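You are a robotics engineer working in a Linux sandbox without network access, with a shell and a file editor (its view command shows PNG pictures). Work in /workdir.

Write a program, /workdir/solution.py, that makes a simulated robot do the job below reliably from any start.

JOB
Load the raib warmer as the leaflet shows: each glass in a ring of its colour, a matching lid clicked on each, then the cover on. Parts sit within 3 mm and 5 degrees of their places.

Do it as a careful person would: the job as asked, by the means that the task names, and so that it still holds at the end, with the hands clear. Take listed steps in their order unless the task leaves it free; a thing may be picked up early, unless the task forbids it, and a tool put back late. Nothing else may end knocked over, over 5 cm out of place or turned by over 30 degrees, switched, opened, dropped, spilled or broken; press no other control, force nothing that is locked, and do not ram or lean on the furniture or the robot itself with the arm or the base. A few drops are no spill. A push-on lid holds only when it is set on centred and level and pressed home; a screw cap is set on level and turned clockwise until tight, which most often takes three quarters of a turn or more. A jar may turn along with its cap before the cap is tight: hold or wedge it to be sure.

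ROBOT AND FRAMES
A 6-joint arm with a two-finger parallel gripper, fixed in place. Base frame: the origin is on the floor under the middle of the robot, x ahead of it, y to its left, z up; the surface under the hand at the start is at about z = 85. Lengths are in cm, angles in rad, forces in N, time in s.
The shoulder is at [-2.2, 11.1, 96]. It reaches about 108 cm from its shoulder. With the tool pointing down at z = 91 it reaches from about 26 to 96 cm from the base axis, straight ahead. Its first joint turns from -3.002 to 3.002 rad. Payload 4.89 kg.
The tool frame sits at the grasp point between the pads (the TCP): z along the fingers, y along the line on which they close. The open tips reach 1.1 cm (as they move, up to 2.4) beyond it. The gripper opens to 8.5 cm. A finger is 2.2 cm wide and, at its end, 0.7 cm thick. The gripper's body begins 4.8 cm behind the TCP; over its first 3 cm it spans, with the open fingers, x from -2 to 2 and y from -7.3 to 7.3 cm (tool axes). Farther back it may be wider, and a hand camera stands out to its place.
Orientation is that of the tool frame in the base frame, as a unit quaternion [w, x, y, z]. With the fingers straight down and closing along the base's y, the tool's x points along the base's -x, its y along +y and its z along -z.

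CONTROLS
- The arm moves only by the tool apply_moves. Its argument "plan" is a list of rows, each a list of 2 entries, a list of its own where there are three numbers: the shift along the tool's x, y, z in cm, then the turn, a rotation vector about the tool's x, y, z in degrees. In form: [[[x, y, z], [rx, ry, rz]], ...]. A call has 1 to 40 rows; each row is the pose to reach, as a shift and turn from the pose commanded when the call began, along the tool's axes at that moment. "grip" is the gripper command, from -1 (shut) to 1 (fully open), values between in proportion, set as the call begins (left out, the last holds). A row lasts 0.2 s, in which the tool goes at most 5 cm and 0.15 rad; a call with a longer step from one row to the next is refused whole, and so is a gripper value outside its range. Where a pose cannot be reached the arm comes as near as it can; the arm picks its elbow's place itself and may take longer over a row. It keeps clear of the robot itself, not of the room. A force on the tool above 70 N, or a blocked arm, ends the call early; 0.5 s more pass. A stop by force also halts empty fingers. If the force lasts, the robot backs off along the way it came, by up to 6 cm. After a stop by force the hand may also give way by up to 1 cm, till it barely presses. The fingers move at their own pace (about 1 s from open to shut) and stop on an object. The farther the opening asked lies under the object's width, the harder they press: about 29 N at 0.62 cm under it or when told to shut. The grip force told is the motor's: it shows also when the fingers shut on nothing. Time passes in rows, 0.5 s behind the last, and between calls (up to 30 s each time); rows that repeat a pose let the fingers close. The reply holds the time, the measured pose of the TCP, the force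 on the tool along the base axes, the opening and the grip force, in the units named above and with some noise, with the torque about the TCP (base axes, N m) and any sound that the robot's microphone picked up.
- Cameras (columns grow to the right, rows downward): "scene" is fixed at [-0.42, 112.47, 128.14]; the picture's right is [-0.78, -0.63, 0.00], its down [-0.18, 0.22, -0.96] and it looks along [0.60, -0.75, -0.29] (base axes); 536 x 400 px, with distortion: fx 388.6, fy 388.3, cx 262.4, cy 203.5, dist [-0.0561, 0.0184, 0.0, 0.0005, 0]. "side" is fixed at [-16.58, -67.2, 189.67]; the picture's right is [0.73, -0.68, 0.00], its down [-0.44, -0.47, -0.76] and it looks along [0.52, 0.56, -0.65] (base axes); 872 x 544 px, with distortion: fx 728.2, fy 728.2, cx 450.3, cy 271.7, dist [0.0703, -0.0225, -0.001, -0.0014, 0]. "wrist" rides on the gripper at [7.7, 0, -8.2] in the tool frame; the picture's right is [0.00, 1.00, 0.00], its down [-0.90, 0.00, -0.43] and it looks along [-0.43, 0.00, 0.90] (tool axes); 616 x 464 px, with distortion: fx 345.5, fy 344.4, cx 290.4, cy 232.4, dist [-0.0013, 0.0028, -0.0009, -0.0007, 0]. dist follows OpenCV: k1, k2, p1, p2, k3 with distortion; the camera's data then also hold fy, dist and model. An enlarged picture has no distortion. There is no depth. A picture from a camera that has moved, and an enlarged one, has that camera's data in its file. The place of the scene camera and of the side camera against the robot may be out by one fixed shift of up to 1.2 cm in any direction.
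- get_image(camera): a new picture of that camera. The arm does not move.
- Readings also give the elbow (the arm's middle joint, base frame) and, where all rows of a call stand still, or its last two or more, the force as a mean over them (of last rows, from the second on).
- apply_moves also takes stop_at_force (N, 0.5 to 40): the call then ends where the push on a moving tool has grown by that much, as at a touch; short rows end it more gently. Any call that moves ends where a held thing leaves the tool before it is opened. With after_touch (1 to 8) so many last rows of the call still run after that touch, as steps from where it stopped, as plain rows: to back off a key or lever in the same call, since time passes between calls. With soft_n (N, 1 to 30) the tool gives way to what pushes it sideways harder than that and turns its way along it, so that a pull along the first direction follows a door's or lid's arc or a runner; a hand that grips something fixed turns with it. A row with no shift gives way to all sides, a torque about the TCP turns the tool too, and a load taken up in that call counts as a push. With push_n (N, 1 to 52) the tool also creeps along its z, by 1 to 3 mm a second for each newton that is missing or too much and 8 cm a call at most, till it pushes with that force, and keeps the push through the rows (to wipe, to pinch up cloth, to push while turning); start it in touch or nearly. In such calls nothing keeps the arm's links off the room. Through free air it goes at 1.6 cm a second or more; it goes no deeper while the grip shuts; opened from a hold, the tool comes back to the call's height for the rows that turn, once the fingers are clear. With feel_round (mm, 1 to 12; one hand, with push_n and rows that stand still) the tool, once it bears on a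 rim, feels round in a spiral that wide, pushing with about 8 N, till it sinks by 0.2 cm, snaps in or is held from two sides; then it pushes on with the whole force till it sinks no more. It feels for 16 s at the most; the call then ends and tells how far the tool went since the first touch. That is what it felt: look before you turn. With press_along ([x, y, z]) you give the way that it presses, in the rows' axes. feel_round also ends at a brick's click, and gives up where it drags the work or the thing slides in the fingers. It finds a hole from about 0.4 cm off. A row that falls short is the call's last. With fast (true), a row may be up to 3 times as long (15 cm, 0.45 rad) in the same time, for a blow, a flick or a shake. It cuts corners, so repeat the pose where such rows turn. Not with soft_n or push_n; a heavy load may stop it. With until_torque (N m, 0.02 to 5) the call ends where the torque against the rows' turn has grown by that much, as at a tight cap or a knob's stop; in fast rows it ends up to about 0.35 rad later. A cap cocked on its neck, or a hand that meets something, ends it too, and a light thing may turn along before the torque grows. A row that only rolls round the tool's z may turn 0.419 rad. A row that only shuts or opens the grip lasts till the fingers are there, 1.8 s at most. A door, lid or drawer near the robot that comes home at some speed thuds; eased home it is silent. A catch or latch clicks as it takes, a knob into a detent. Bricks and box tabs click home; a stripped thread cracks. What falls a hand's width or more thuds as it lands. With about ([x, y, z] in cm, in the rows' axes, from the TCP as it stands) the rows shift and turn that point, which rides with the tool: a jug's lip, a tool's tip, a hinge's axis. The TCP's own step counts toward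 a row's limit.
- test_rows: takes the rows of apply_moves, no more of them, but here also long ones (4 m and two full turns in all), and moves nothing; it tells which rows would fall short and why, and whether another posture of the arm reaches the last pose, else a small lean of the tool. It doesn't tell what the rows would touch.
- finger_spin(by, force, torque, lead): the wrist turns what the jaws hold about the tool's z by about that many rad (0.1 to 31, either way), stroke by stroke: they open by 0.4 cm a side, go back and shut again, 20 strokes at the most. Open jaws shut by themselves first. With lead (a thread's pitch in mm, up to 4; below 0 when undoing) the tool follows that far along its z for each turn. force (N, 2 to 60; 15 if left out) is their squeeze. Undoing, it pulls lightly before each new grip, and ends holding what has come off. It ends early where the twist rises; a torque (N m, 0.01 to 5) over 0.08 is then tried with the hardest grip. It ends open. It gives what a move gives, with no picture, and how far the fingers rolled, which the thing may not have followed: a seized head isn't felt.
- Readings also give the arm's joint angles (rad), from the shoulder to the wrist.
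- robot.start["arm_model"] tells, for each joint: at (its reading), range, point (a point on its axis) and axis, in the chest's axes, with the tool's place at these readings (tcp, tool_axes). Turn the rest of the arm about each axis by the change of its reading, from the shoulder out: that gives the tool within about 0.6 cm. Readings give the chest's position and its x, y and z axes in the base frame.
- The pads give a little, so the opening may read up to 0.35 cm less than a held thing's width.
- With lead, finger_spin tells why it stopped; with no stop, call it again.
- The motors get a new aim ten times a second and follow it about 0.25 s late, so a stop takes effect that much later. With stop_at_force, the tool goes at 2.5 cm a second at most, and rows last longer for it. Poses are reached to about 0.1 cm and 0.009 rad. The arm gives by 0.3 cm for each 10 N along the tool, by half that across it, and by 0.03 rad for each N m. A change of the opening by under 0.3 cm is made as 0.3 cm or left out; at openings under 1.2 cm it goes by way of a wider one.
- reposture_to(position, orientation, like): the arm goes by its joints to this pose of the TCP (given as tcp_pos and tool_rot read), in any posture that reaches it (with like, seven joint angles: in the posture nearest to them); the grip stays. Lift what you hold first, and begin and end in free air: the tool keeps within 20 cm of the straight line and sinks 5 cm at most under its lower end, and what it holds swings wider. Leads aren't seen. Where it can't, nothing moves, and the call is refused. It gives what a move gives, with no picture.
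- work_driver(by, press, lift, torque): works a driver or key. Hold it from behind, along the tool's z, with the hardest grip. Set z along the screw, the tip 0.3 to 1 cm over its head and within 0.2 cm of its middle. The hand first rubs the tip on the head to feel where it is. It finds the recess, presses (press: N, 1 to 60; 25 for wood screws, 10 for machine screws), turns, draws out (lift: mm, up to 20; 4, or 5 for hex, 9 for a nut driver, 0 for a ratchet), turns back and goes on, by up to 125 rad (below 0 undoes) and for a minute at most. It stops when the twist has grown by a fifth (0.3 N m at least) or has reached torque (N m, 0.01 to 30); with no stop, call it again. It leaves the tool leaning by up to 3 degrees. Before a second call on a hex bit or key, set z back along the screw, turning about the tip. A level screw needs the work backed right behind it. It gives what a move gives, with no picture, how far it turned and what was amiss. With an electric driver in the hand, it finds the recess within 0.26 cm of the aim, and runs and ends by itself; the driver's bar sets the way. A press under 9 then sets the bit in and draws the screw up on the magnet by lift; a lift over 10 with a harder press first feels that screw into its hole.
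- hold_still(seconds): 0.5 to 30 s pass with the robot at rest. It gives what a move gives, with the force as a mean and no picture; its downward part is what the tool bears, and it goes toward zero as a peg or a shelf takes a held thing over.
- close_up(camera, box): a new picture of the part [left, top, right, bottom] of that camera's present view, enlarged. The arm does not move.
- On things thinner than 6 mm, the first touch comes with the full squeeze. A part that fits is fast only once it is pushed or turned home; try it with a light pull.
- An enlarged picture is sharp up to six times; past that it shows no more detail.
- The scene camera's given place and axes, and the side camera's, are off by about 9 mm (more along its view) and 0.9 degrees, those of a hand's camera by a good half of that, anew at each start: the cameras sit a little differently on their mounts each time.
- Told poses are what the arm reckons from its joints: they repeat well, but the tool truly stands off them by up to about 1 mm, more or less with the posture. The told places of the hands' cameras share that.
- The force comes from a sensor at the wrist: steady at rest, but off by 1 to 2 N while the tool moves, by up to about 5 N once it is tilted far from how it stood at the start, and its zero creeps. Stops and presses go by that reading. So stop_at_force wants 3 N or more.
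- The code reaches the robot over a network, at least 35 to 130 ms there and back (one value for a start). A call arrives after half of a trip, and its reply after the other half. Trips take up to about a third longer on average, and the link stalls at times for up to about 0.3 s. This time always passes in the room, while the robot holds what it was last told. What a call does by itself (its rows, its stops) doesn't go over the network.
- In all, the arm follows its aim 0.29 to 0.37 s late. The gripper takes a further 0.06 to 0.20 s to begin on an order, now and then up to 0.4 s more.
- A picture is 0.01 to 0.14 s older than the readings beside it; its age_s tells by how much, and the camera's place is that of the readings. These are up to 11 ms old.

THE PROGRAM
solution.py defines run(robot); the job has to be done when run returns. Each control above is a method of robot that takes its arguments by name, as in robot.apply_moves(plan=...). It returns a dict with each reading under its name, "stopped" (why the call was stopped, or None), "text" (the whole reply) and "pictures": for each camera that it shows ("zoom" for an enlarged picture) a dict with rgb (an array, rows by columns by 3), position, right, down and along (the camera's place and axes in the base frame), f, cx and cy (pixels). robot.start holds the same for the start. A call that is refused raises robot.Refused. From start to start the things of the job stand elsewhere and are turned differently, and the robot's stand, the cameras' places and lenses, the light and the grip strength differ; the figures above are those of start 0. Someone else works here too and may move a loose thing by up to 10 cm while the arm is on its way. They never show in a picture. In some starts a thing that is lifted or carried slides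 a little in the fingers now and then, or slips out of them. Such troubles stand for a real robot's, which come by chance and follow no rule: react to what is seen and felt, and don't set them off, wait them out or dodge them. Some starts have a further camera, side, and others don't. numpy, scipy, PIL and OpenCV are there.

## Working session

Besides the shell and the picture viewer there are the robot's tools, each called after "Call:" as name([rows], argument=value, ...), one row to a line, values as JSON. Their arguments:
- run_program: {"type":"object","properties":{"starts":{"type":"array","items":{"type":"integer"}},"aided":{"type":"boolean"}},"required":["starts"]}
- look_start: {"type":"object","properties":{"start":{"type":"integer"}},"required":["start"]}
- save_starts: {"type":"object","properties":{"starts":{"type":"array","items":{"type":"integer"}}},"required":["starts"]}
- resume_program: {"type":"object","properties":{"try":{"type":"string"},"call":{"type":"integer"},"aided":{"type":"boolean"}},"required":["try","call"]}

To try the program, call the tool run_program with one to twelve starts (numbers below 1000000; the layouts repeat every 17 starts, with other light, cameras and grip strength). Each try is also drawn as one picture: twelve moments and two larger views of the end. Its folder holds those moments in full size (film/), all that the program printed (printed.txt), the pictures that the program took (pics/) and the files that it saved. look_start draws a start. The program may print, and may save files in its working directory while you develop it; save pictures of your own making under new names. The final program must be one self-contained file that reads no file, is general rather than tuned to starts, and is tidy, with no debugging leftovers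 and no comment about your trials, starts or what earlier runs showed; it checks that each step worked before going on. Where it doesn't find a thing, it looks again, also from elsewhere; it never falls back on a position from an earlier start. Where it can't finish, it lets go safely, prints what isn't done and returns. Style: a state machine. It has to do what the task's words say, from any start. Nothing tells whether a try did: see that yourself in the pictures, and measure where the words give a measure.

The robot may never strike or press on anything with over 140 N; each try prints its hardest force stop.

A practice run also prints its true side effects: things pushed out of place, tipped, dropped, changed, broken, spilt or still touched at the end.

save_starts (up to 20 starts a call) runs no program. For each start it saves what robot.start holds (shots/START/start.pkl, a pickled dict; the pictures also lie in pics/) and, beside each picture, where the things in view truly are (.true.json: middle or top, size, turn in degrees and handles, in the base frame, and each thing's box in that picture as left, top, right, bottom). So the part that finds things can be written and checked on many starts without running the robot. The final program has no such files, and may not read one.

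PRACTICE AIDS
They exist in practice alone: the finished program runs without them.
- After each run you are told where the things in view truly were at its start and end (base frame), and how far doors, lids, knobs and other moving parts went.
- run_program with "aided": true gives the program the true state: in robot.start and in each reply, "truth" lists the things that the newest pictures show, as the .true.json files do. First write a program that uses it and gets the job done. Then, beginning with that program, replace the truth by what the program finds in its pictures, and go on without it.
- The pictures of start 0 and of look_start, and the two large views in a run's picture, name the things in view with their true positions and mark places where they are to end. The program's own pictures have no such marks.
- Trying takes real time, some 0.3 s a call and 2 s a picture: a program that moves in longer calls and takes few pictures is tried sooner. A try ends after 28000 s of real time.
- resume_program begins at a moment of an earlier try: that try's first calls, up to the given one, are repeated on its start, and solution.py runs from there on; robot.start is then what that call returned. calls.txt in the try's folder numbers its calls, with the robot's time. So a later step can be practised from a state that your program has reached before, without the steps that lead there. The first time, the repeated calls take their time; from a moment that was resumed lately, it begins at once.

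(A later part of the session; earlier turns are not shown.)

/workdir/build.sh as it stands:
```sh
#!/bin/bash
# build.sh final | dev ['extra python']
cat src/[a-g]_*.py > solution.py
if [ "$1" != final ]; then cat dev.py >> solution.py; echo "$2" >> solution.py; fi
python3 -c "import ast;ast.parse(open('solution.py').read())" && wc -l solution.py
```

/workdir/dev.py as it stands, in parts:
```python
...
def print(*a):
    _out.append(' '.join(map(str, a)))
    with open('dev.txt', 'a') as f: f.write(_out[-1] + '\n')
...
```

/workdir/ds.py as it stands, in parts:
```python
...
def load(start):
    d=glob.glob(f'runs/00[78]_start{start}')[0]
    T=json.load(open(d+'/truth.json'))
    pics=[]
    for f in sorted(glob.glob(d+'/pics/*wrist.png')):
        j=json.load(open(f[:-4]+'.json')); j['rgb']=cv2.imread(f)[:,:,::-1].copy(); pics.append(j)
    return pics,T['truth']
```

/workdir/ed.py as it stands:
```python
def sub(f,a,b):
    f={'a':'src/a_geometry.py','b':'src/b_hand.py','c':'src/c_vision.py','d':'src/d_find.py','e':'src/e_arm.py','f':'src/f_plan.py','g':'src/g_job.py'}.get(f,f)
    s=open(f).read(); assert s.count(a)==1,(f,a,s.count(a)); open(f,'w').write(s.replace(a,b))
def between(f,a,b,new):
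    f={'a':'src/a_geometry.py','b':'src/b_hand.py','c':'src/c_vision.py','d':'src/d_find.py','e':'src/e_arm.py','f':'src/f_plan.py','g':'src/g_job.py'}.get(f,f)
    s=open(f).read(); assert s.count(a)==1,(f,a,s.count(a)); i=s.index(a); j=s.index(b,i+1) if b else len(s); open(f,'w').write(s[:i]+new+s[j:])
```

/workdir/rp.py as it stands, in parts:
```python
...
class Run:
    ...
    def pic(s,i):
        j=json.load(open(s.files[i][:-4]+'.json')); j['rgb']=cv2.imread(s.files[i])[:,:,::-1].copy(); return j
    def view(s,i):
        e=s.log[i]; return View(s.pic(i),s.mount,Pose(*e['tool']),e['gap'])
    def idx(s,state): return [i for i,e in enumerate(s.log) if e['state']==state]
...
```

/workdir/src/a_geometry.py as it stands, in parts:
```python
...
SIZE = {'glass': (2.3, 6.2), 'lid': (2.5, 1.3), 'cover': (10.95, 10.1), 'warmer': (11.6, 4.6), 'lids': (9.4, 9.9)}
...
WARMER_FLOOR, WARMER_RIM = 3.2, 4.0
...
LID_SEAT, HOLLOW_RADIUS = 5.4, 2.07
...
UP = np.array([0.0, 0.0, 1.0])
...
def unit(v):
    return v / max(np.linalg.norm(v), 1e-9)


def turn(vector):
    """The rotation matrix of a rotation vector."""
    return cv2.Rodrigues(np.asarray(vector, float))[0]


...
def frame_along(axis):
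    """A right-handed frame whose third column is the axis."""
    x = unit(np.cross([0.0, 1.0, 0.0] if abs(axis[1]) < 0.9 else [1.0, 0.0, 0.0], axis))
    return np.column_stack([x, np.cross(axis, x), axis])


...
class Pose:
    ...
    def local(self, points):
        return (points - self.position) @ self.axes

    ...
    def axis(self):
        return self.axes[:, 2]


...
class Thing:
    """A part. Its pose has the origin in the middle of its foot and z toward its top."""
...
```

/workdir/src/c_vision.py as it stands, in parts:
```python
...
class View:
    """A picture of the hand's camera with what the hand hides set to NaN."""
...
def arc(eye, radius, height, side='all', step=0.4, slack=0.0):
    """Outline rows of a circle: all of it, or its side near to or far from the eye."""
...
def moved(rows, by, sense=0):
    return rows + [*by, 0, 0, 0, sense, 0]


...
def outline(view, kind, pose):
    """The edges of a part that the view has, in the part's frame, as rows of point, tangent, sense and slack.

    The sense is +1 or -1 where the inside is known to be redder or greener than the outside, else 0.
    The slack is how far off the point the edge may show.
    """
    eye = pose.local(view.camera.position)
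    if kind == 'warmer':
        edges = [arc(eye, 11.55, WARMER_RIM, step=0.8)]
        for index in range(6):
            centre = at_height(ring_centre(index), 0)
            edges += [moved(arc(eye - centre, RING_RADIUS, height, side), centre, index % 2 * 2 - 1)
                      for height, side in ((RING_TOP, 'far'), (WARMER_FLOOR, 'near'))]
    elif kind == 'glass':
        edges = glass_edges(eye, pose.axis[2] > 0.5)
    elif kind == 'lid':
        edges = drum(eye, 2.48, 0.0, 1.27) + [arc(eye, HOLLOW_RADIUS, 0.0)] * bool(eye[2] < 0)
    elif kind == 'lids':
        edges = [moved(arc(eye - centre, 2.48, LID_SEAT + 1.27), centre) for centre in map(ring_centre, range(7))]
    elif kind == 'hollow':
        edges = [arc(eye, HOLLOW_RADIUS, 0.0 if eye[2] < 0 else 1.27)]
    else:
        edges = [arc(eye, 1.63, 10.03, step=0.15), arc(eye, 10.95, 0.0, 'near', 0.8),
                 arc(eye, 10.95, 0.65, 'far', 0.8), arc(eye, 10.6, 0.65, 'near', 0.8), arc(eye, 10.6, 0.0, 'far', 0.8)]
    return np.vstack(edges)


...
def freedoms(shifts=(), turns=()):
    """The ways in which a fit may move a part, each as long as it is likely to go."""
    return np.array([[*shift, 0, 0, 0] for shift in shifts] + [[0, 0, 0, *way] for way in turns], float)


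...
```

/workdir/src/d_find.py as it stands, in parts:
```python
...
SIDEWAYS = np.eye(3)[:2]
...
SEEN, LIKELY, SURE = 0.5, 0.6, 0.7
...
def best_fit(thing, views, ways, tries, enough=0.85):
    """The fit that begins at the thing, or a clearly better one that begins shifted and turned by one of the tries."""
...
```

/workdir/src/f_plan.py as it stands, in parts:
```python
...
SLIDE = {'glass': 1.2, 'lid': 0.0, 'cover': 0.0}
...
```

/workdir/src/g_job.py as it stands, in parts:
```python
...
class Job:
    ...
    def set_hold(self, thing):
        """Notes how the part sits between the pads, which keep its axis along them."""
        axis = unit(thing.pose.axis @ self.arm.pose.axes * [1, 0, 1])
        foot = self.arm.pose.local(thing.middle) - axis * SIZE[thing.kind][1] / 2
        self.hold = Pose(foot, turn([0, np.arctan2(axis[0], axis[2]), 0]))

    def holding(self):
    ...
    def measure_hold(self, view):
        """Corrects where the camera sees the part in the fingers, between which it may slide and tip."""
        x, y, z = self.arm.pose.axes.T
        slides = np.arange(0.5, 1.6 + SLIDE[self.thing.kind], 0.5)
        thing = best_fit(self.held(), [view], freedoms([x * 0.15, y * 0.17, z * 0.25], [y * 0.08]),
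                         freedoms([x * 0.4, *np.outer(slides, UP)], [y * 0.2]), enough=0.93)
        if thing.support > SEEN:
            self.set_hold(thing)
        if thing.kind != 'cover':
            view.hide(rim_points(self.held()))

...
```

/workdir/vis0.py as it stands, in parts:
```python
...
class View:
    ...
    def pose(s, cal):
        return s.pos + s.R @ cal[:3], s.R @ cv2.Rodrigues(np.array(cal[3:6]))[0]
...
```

View /workdir/pics/a.png

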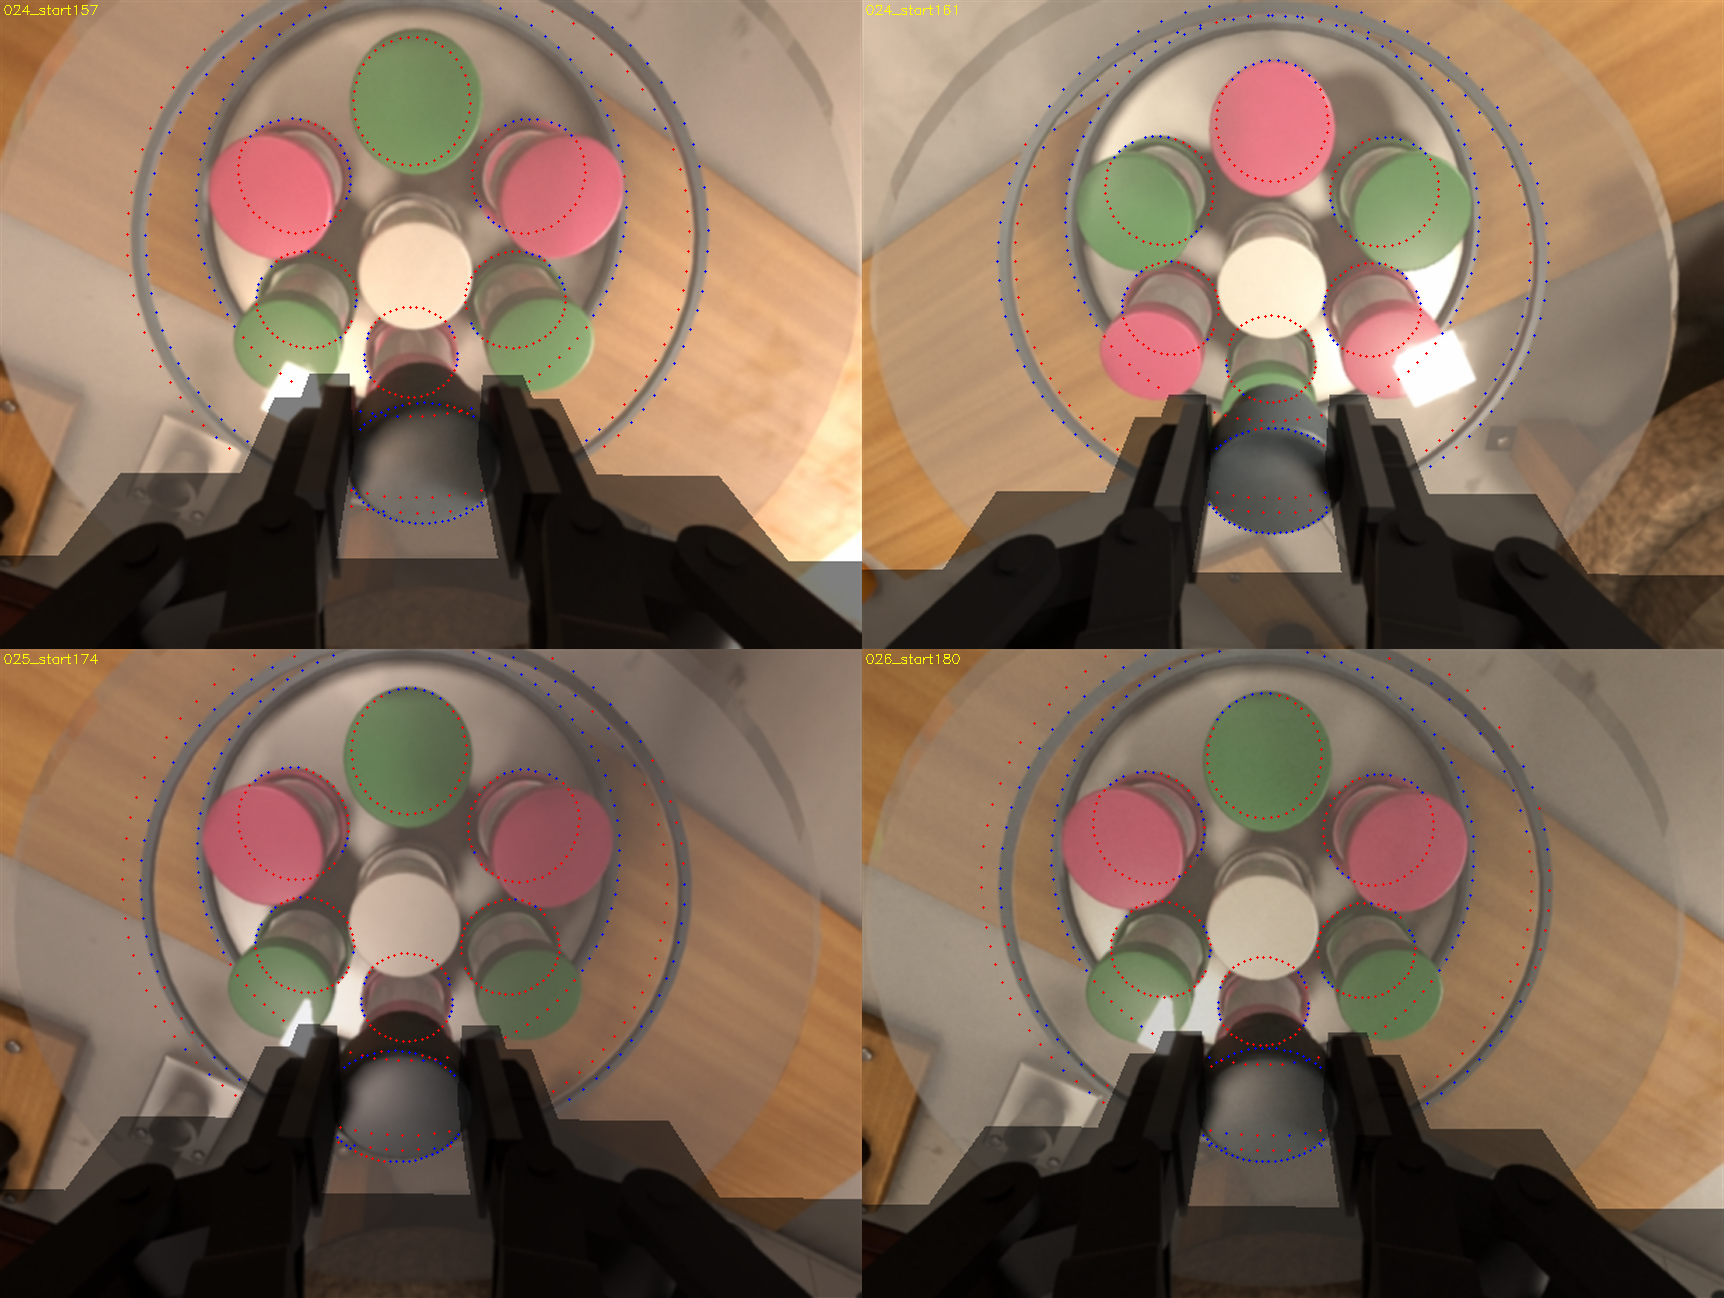

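```bash
cd /workdir; cat > t67.py <<'E'
from rp import *
import os
if not os.path.exists('cov.pkl'):
    D=[]
    for d in sorted(sum((glob.glob('runs/%s*'%a) for a in ['017','018','024','025','026']),[])):
        r=Run(d[5:]); I=[k for k in r.idx('aim') if r.log[k]['step'][0]=='cover']
        if I: D.append((d[5:],r.pic(I[-1]),r.log[I[-1]],r.mount))
    pickle.dump(D,open('cov.pkl','wb'))
D=pickle.load(open('cov.pkl','rb'))
old=outline
MODE={}
def outline(view,kind,pose):
    eye=pose.local(view.camera.position)
    if kind=='lids' and MODE['rim']:
        return np.vstack([arc(eye,11.55,WARMER_RIM,step=MODE['rim'])]+[moved(arc(eye-c,2.48,LID_SEAT+1.27,slack=MODE['slack']),c) for c in map(ring_centre,range(7))])
    if kind=='cover' and MODE.get('dome'):
        return np.vstack([old(view,kind,pose),arc(eye,*MODE['dome'],step=.8)])
    return old(view,kind,pose)
def case(pic,e,mount,tilt):
    v=View(pic,mount,Pose(*e['tool']),e['gap']); T={t['name']:t for t in e['truth']}
    held=Thing('cover',Pose(*e['tool'])@Pose(*e['hold'])); x,y,z=e['tool'][1].T
    if tilt: th=best_fit(held,[v],freedoms([x*.15,y*.17,z*.25],[y*.08,x*.03]),freedoms([x*.4,y*.3,*np.outer([.5,1,1.5],UP)],[y*.04,x*.04]),enough=.93)
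    else: th=best_fit(held,[v],freedoms([x*.15,y*.17,z*.25],[y*.08]),freedoms([x*.4,*np.outer([.5,1,1.5],UP)],[y*.2]),enough=.93)
    W=best_fit(Thing('lids',Pose(*e['warmer'])),[v],freedoms(SIDEWAYS*.5,[UP*.03]),freedoms(SIDEWAYS*.5))
    ec=th.middle-T['warmer cover']['centre']; ew=W.pose.position-T['raib warmer']['centre']
    return (ew-ec)[:2],th,W,T['warmer cover']['tilt'],(th.pose.axis@e['tool'][1])[:2],v
if __name__=='__main__':
  for tilt,rim,slack in ((0,0,0),(1,0,0),(1,.4,0),(1,.4,.15),(1,.2,.15)):
    MODE.update(rim=rim,slack=slack); R=[case(p,e,m,tilt) for n,p,e,m in D]
    E=np.array([r[0] for r in R]); n=np.linalg.norm(E,axis=1)
    print(tilt,rim,slack,'mean',E.mean(0),'rms %.3f'%np.sqrt((n**2).mean()),'worst',[(D[k][0][-3:],round(n[k],2).item()) for k in np.argsort(-n)[:5]],'cs',np.quantile([r[1].support for r in R],[0,.1,.5]),'ws',np.quantile([r[2].support for r in R],[0,.1,.5]))
  for (nm,*_),r in zip(D,R): print(nm,r[0],'s%.2f %.2f'%(r[1].support,r[2].support),'tilt',np.degrees(r[4]),r[3])
E
python3 t67.py
```

```text
0 0 0 mean [0.01 0.06] rms 0.130 worst [('180', 0.35), ('174', 0.32), ('150', 0.21), ('122', 0.2), ('156', 0.19)] cs [0.51 0.57 0.69] ws [0.59 0.62 0.71]
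1 0 0 mean [0.   0.05] rms 0.117 worst [('157', 0.23), ('176', 0.23), ('132', 0.22), ('149', 0.21), ('139', 0.18)] cs [0.59 0.63 0.72] ws [0.59 0.62 0.71]
1 0.4 0 mean [0.   0.05] rms 0.117 worst [('157', 0.23), ('176', 0.23), ('132', 0.22), ('149', 0.21), ('139', 0.18)] cs [0.59 0.63 0.72] ws [0.59 0.62 0.71]
1 0.4 0.15 mean [0.   0.05] rms 0.117 worst [('157', 0.23), ('176', 0.23), ('132', 0.22), ('149', 0.21), ('139', 0.18)] cs [0.59 0.63 0.72] ws [0.59 0.62 0.71]
1 0.2 0.15 mean [0.   0.05] rms 0.117 worst [('157', 0.23), ('176', 0.23), ('132', 0.22), ('149', 0.21), ('139', 0.18)] cs [0.59 0.63 0.72] ws [0.59 0.62 0.71]
017_start122 [-0.03  0.13] s0.80 0.71 tilt [-0.63  0.29] 0
017_start124 [-0.01  0.01] s0.72 0.71 tilt [-0.1   0.09] 0
017_start125 [ 0.02 -0.08] s0.74 0.74 tilt [-0.09  0.2 ] 0
017_start126 [-0.05 -0.  ] s0.72 0.67 tilt [-0.4   0.21] 0
017_start127 [-0.01  0.1 ] s0.71 0.62 tilt [-0.18 -0.22] 0
017_start130 [-0.01 -0.1 ] s0.74 0.75 tilt [-0.18 -0.08] 0
017_start131 [0.   0.15] s0.72 0.61 tilt [-0.06  0.14] 0
017_start132 [ 0.05 -0.22] s0.70 0.75 tilt [0.04 0.75] 0
017_start133 [-0.02  0.05] s0.65 0.73 tilt [0.55 0.24] 0
018_start139 [0.05 0.17] s0.68 0.74 tilt [-0.49  0.12] 0
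018_start140 [-0.04  0.09] s0.73 0.74 tilt [-0.05  0.03] 0
018_start141 [-0.04  0.07] s0.70 0.61 tilt [-0.16 -0.06] 0
018_start142 [-0.05  0.09] s0.70 0.70 tilt [ 0.04 -0.04] 0
018_start143 [0.11 0.05] s0.63 0.71 tilt [0.69 0.14] 0
018_start145 [0.15 0.05] s0.66 0.80 tilt [0.62 0.2 ] 0
018_start146 [-0.01  0.13] s0.74 0.74 tilt [-0.36  0.22] 0
018_start147 [-0.06  0.  ] s0.76 0.69 tilt [-0.12  0.25] 0
018_start149 [ 0.07 -0.2 ] s0.79 0.78 tilt [-0.16  1.09] 0
018_start150 [0.11 0.12] s0.67 0.71 tilt [-0.23  0.36] 1
018_start151 [-0.11 -0.08] s0.75 0.66 tilt [-0.09  0.19] 1
024_start155 [-0.08  0.02] s0.72 0.72 tilt [-0.22  0.28] 0
024_start156 [0.06 0.14] s0.67 0.65 tilt [-0.64  0.26] 1
024_start157 [-0.01  0.23] s0.61 0.68 tilt [ 0.49 -1.15] 0
024_start158 [-0.05  0.04] s0.75 0.59 tilt [-0.09 -0.17] 0
024_start160 [ 0.03 -0.  ] s0.81 0.74 tilt [-0.72 -0.09] 0
024_start161 [-0.08  0.16] s0.78 0.62 tilt [-0.5   0.32] 1
024_start162 [0.01 0.06] s0.71 0.65 tilt [-0.2  -0.13] 0
024_start163 [-0.06  0.05] s0.59 0.59 tilt [-0.03 -0.05] 0
024_start164 [ 0.   -0.05] s0.80 0.78 tilt [-0.42  0.21] 0
024_start167 [0.02 0.04] s0.71 0.69 tilt [-0.52  0.54] 0
025_start159 [0.03 0.06] s0.81 0.73 tilt [-0.17  0.07] 0
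025_start166 [-0.01  0.02] s0.69 0.79 tilt [-0.57  0.05] 0
025_start168 [0.06 0.08] s0.72 0.70 tilt [ 0.34 -0.2 ] 0
025_start170 [ 0.02 -0.03] s0.74 0.63 tilt [-0.61  0.07] 0
025_start171 [-0.04 -0.01] s0.70 0.70 tilt [-0.18 -0.  ] 0
025_start172 [ 0.  -0.1] s0.78 0.80 tilt [0.3  1.35] 0
025_start173 [0.08 0.09] s0.70 0.87 tilt [-0.27  0.05] 0
025_start174 [0.06 0.15] s0.62 0.75 tilt [ 0.46 -2.  ] 2
025_start175 [0.03 0.04] s0.72 0.76 tilt [ 0.09 -0.07] 0
025_start176 [-0.15  0.17] s0.64 0.64 tilt [ 0.28 -0.51] 0
025_start177 [ 0.11 -0.01] s0.74 0.70 tilt [0.04 0.27] 0
026_start169 [-0.03 -0.02] s0.76 0.81 tilt [-0.28 -0.11] 0
026_start178 [ 0.04 -0.01] s0.72 0.67 tilt [-0.16  0.27] 0
026_start179 [-0.02  0.14] s0.61 0.83 tilt [ 0.45 -0.01] 0
026_start180 [0.02 0.11] s0.62 0.61 tilt [ 0.29 -1.86] 2
026_start181 [-0.06  0.04] s0.81 0.70 tilt [-0.59  0.05] 0
026_start182 [0.02 0.03] s0.76 0.74 tilt [-0.81  0.21] 0
026_start183 [0.01 0.1 ] s0.69 0.73 tilt [-0.29  0.09] 0
026_start184 [0.04 0.14] s0.67 0.77 tilt [ 1.13 -0.  ] 0
026_start185 [-0.1  -0.06] s0.63 0.66 tilt [-0.77  0.11] 0
026_start186 [0.03 0.07] s0.68 0.65 tilt [-0.29 -0.13] 0
026_start187 [0.08 0.14] s0.61 0.64 tilt [ 1.32 -0.01] 0
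026_start188 [-0.04  0.03] s0.81 0.69 tilt [-0.47 -0.09] 0
```

```bash
cd /workdir; python3 - <<'E'
s=open('t67.py').read()
s=s.replace("def case(","import rp; rp.outline=outline\ndef case(").replace("((0,0,0),(1,0,0),(1,.4,0),(1,.4,.15),(1,.2,.15))","((1,0,0),(1,.4,0),(1,.2,0),(1,.4,.15),(1,.2,.15),(1,.1,.2))").replace("  for (nm,*_),r in zip(D,R): print","  if 0: print")
open('t67.py','w').write(s)
E
python3 t67.py
```

```text
1 0 0 mean [0.   0.05] rms 0.117 worst [('157', 0.23), ('176', 0.23), ('132', 0.22), ('149', 0.21), ('139', 0.18)] cs [0.59 0.63 0.72] ws [0.59 0.62 0.71]
1 0.4 0 mean [0.01 0.03] rms 0.093 worst [('157', 0.19), ('174', 0.17), ('149', 0.17), ('132', 0.17), ('179', 0.14)] cs [0.59 0.63 0.72] ws [0.58 0.63 0.68]
1 0.2 0 mean [0.01 0.03] rms 0.089 worst [('157', 0.18), ('174', 0.18), ('149', 0.16), ('132', 0.15), ('142', 0.15)] cs [0.59 0.63 0.72] ws [0.55 0.63 0.68]
1 0.4 0.15 mean [0.   0.03] rms 0.088 worst [('174', 0.17), ('157', 0.17), ('142', 0.16), ('141', 0.15), ('149', 0.15)] cs [0.59 0.63 0.72] ws [0.81 0.82 0.84]
1 0.2 0.15 mean [0.01 0.03] rms 0.088 worst [('174', 0.18), ('157', 0.17), ('142', 0.16), ('179', 0.15), ('141', 0.15)] cs [0.59 0.63 0.72] ws [0.7  0.75 0.78]
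1 0.1 0.2 mean [0.01 0.03] rms 0.088 worst [('174', 0.18), ('157', 0.17), ('142', 0.16), ('179', 0.15), ('141', 0.15)] cs [0.59 0.63 0.72] ws [0.66 0.72 0.75]
```

```bash
cd /workdir; cp -r src src_bak6; python3 - <<'E'
from ed import *
sub('c',"""        edges = [moved(arc(eye - centre, 2.48, LID_SEAT + 1.27), centre) for centre in map(ring_centre, range(7))]
""","""        edges = [arc(eye, 11.55, WARMER_RIM)]
        for centre in map(ring_centre, range(7)):
            edges += [moved(arc(eye - centre, 2.48, LID_SEAT + 1.27, slack=0.15), centre)]
""")
sub('g','''        """Notes how the part sits between the pads, which keep its axis along them."""
        axis = unit(thing.pose.axis @ self.arm.pose.axes * [1, 0, 1])
        foot = self.arm.pose.local(thing.middle) - axis * SIZE[thing.kind][1] / 2
        self.hold = Pose(foot, turn([0, np.arctan2(axis[0], axis[2]), 0]))
''','''        """Notes how the part sits between the pads. They keep a glass's or a lid's axis along them."""
        axis = unit(thing.pose.axis @ self.arm.pose.axes * [1, thing.kind == 'cover', 1])
        self.hold = Pose(self.arm.pose.local(thing.middle) - axis * SIZE[thing.kind][1] / 2, frame_along(axis))
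''')
between('g','''        slides = np.arange(0.5, 1.6 + SLIDE''','''        if thing.support > SEEN:''','''        slides = np.outer(np.arange(0.5, 1.6 + SLIDE[self.thing.kind], 0.5), UP)
        if self.thing.kind == 'cover':
            tips, tries = [y * 0.08, x * 0.03], freedoms([x * 0.4, y * 0.3, *slides], [y * 0.04, x * 0.04])
        else:
            tips, tries = [y * 0.08], freedoms([x * 0.4, *slides], [y * 0.2])
        thing = best_fit(self.held(), [view], freedoms([x * 0.15, y * 0.17, z * 0.25], tips), tries, enough=0.93)
''')
E
./build.sh dev; cat runs/0{17,18,24,25,26}*/dev.txt | grep TROUBLE | sed -E 's/call [0-9]+//' | cut -c1-110 | sort | uniq -c | sort -rn
```

```text
1740 solution.py
     27 TROUBLE in choose  it was not found
     16 TROUBLE in park  it cannot be taken so that it fits its place
     14 TROUBLE in find_warmer  the arm fell short of its way
      8 TROUBLE in calibrate  the views of the warmer do not agree
      7 TROUBLE in grip  the arm was stopped (stopped in row 2: the held thing left the tool; the commanded pose is no
      6 TROUBLE in set_in  it bears on the rim
      3 TROUBLE in study  the arm was stopped (stopped in row 5: the force on the tool changed by as much as was asked
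      2 TROUBLE in grip  the fingers closed to 0.0 cm
      2 TROUBLE in aim  the arm was stopped (stopped in row 4: the held thing left the tool; the commanded pose is now
      1 TROUBLE in study  the arm was stopped (stopped in row 4: the force on the tool changed by as much as was asked
      1 TROUBLE in study  the arm was stopped (stopped in row 3: the force on the tool changed by as much as was asked
      1 TROUBLE in relocate  it is not where it was seen
      1 TROUBLE in park  the arm fell short of its way
      1 TROUBLE in grip  the fingers closed to 0.24 cm
      1 TROUBLE in find_warmer  the arm was stopped (stopped in row 21: the held thing left the tool; the commanded po
      1 TROUBLE in find_warmer  the arm was stopped (stopped in row 14: the held thing left the tool; the commanded po
      1 TROUBLE in find_warmer  the arm was stopped (stopped in row 10: the held thing left the tool; the commanded po
      1 TROUBLE in approach  the arm was stopped (stopped in row 3: the force on the tool changed by as much as was as
      1 TROUBLE in aim  the arm was stopped (stopped in row 6: the held thing left the tool; the commanded pose is now
      1 TROUBLE in aim  the arm was stopped (stopped in row 5: the held thing left the tool; the commanded pose is now
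```

```bash
cd /workdir; awk 'length>120 {print FILENAME":"FNR": "length": "$0}' src/*.py; python3 -m pyflakes --version; python3 -m pycodestyle --version; python3 -m flake8 --version
```

```text
src/c_vision.py:95: 128:     return np.array([[*at_height(radius * heading(bearing(eye) + side * np.arccos(radius / distance)), z), 0, 0, side, 0, slack]
src/c_vision.py:96: 125:                      for side in (-1, 1) for z in np.arange(low + step / 2, high, step) if distance > radius]).reshape(-1, 8)
src/c_vision.py:130: 129:     return [flanks(eye, 2.21, 0.3, 5.0, slack=0.1), flanks(eye, 2.0, 5.4, 5.9, 0.17, 0.1), arc(eye, 2.2, 0.15, foot, slack=0.14),
src/c_vision.py:306: 122:                 miss = min((np.roll(spotted[view], by, 0) - view.project(points) for by in (0, 2, 4)), key=np.linalg.norm)
src/d_find.py:49: 124:         red, blue, bright = tints(np.log(sample(view.image, view.project(self.places + UP * BOARD_THICKNESS))) - self.white)
src/d_find.py:92: 121:         return (np.abs(along) < self.board_half[0]) & (across < self.board_half[1]) & (across > -self.board_half[1] - 22)
src/d_find.py:116: 127:     return thing.kind, thing.pose.apply(np.array([at_height(radius * heading(angle), height) for angle in np.arange(9) * 0.7]))
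src/d_find.py:120: 127:     """How unlike each paint a colour is, allowing for shade, sheen and overexposure, which sets in sooner near the corners."""
src/d_find.py:240: 121:     return [Thing(kind, Pose(point - UP * height, np.eye(3))) for point in middles(view, place, height, ground, perches)]
src/e_arm.py:119: 121:         count = int(max(np.linalg.norm(goal.position - self.pose.position) / 3.5, np.abs(last - first)[3:].sum() / 0.11))
src/f_plan.py:74: 122:     return Pose(spot + UP * (radius * abs(np.sin(tilt)) + height / 2 * abs(np.cos(tilt))) - axes[:, 2] * height / 2, axes)
src/f_plan.py:98: 122:         """How much farther than the work the hand reaches behind the board or past its ends, where other things stand."""
src/g_job.py:120: 122:                          self.lift_to_pass(self.arm.links(pose) - UP * LINK_RADIUS, 4.0 + LINK_RADIUS)) for pose in poses]
src/g_job.py:269: 124:                    for view in thing.views[:1] for other in self.loaded + rings for end in (thing.top, thing.pose.position))
src/g_job.py:275: 124:                         and self.warmer.pose.local(end)[2] < WARMER_FLOOR - 0.5 for end in (thing.pose.position, thing.top))
src/g_job.py:278: 122:         if thing.kind == 'lid' and 0.25 < abs(np.sin(thing.tilt)) < 0.95 and not self.ground.near_edge(thing.middle, 2.8):
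src/g_job.py:282: 126:         doubts = sum(other.name == thing.name and np.linalg.norm(other.middle - thing.middle) < 1.5 for other in self.doubted)
src/g_job.py:290: 124:         perches += [(cover.pose.apply(UP * DOME_HEIGHT), SIZE['cover'][0]) for cover in self.loose if cover.kind == 'cover']
src/g_job.py:343: 122:         """Corrects the part's place by a view. False if the part does not show there, or has another colour after all."""
src/g_job.py:504: 121:             room = min([flat_distance(spot, thing.middle) - SIZE[thing.kind][0] for thing in [self.warmer, *self.loose]])
src/g_job.py:523: 123:                                                for pose in poses for tool, cost in self.placings(pose) if tool.axis[2] < 0)
python3.13: No module named pyflakes
python3.13: No module named pycodestyle
python3.13: No module named flake8
```

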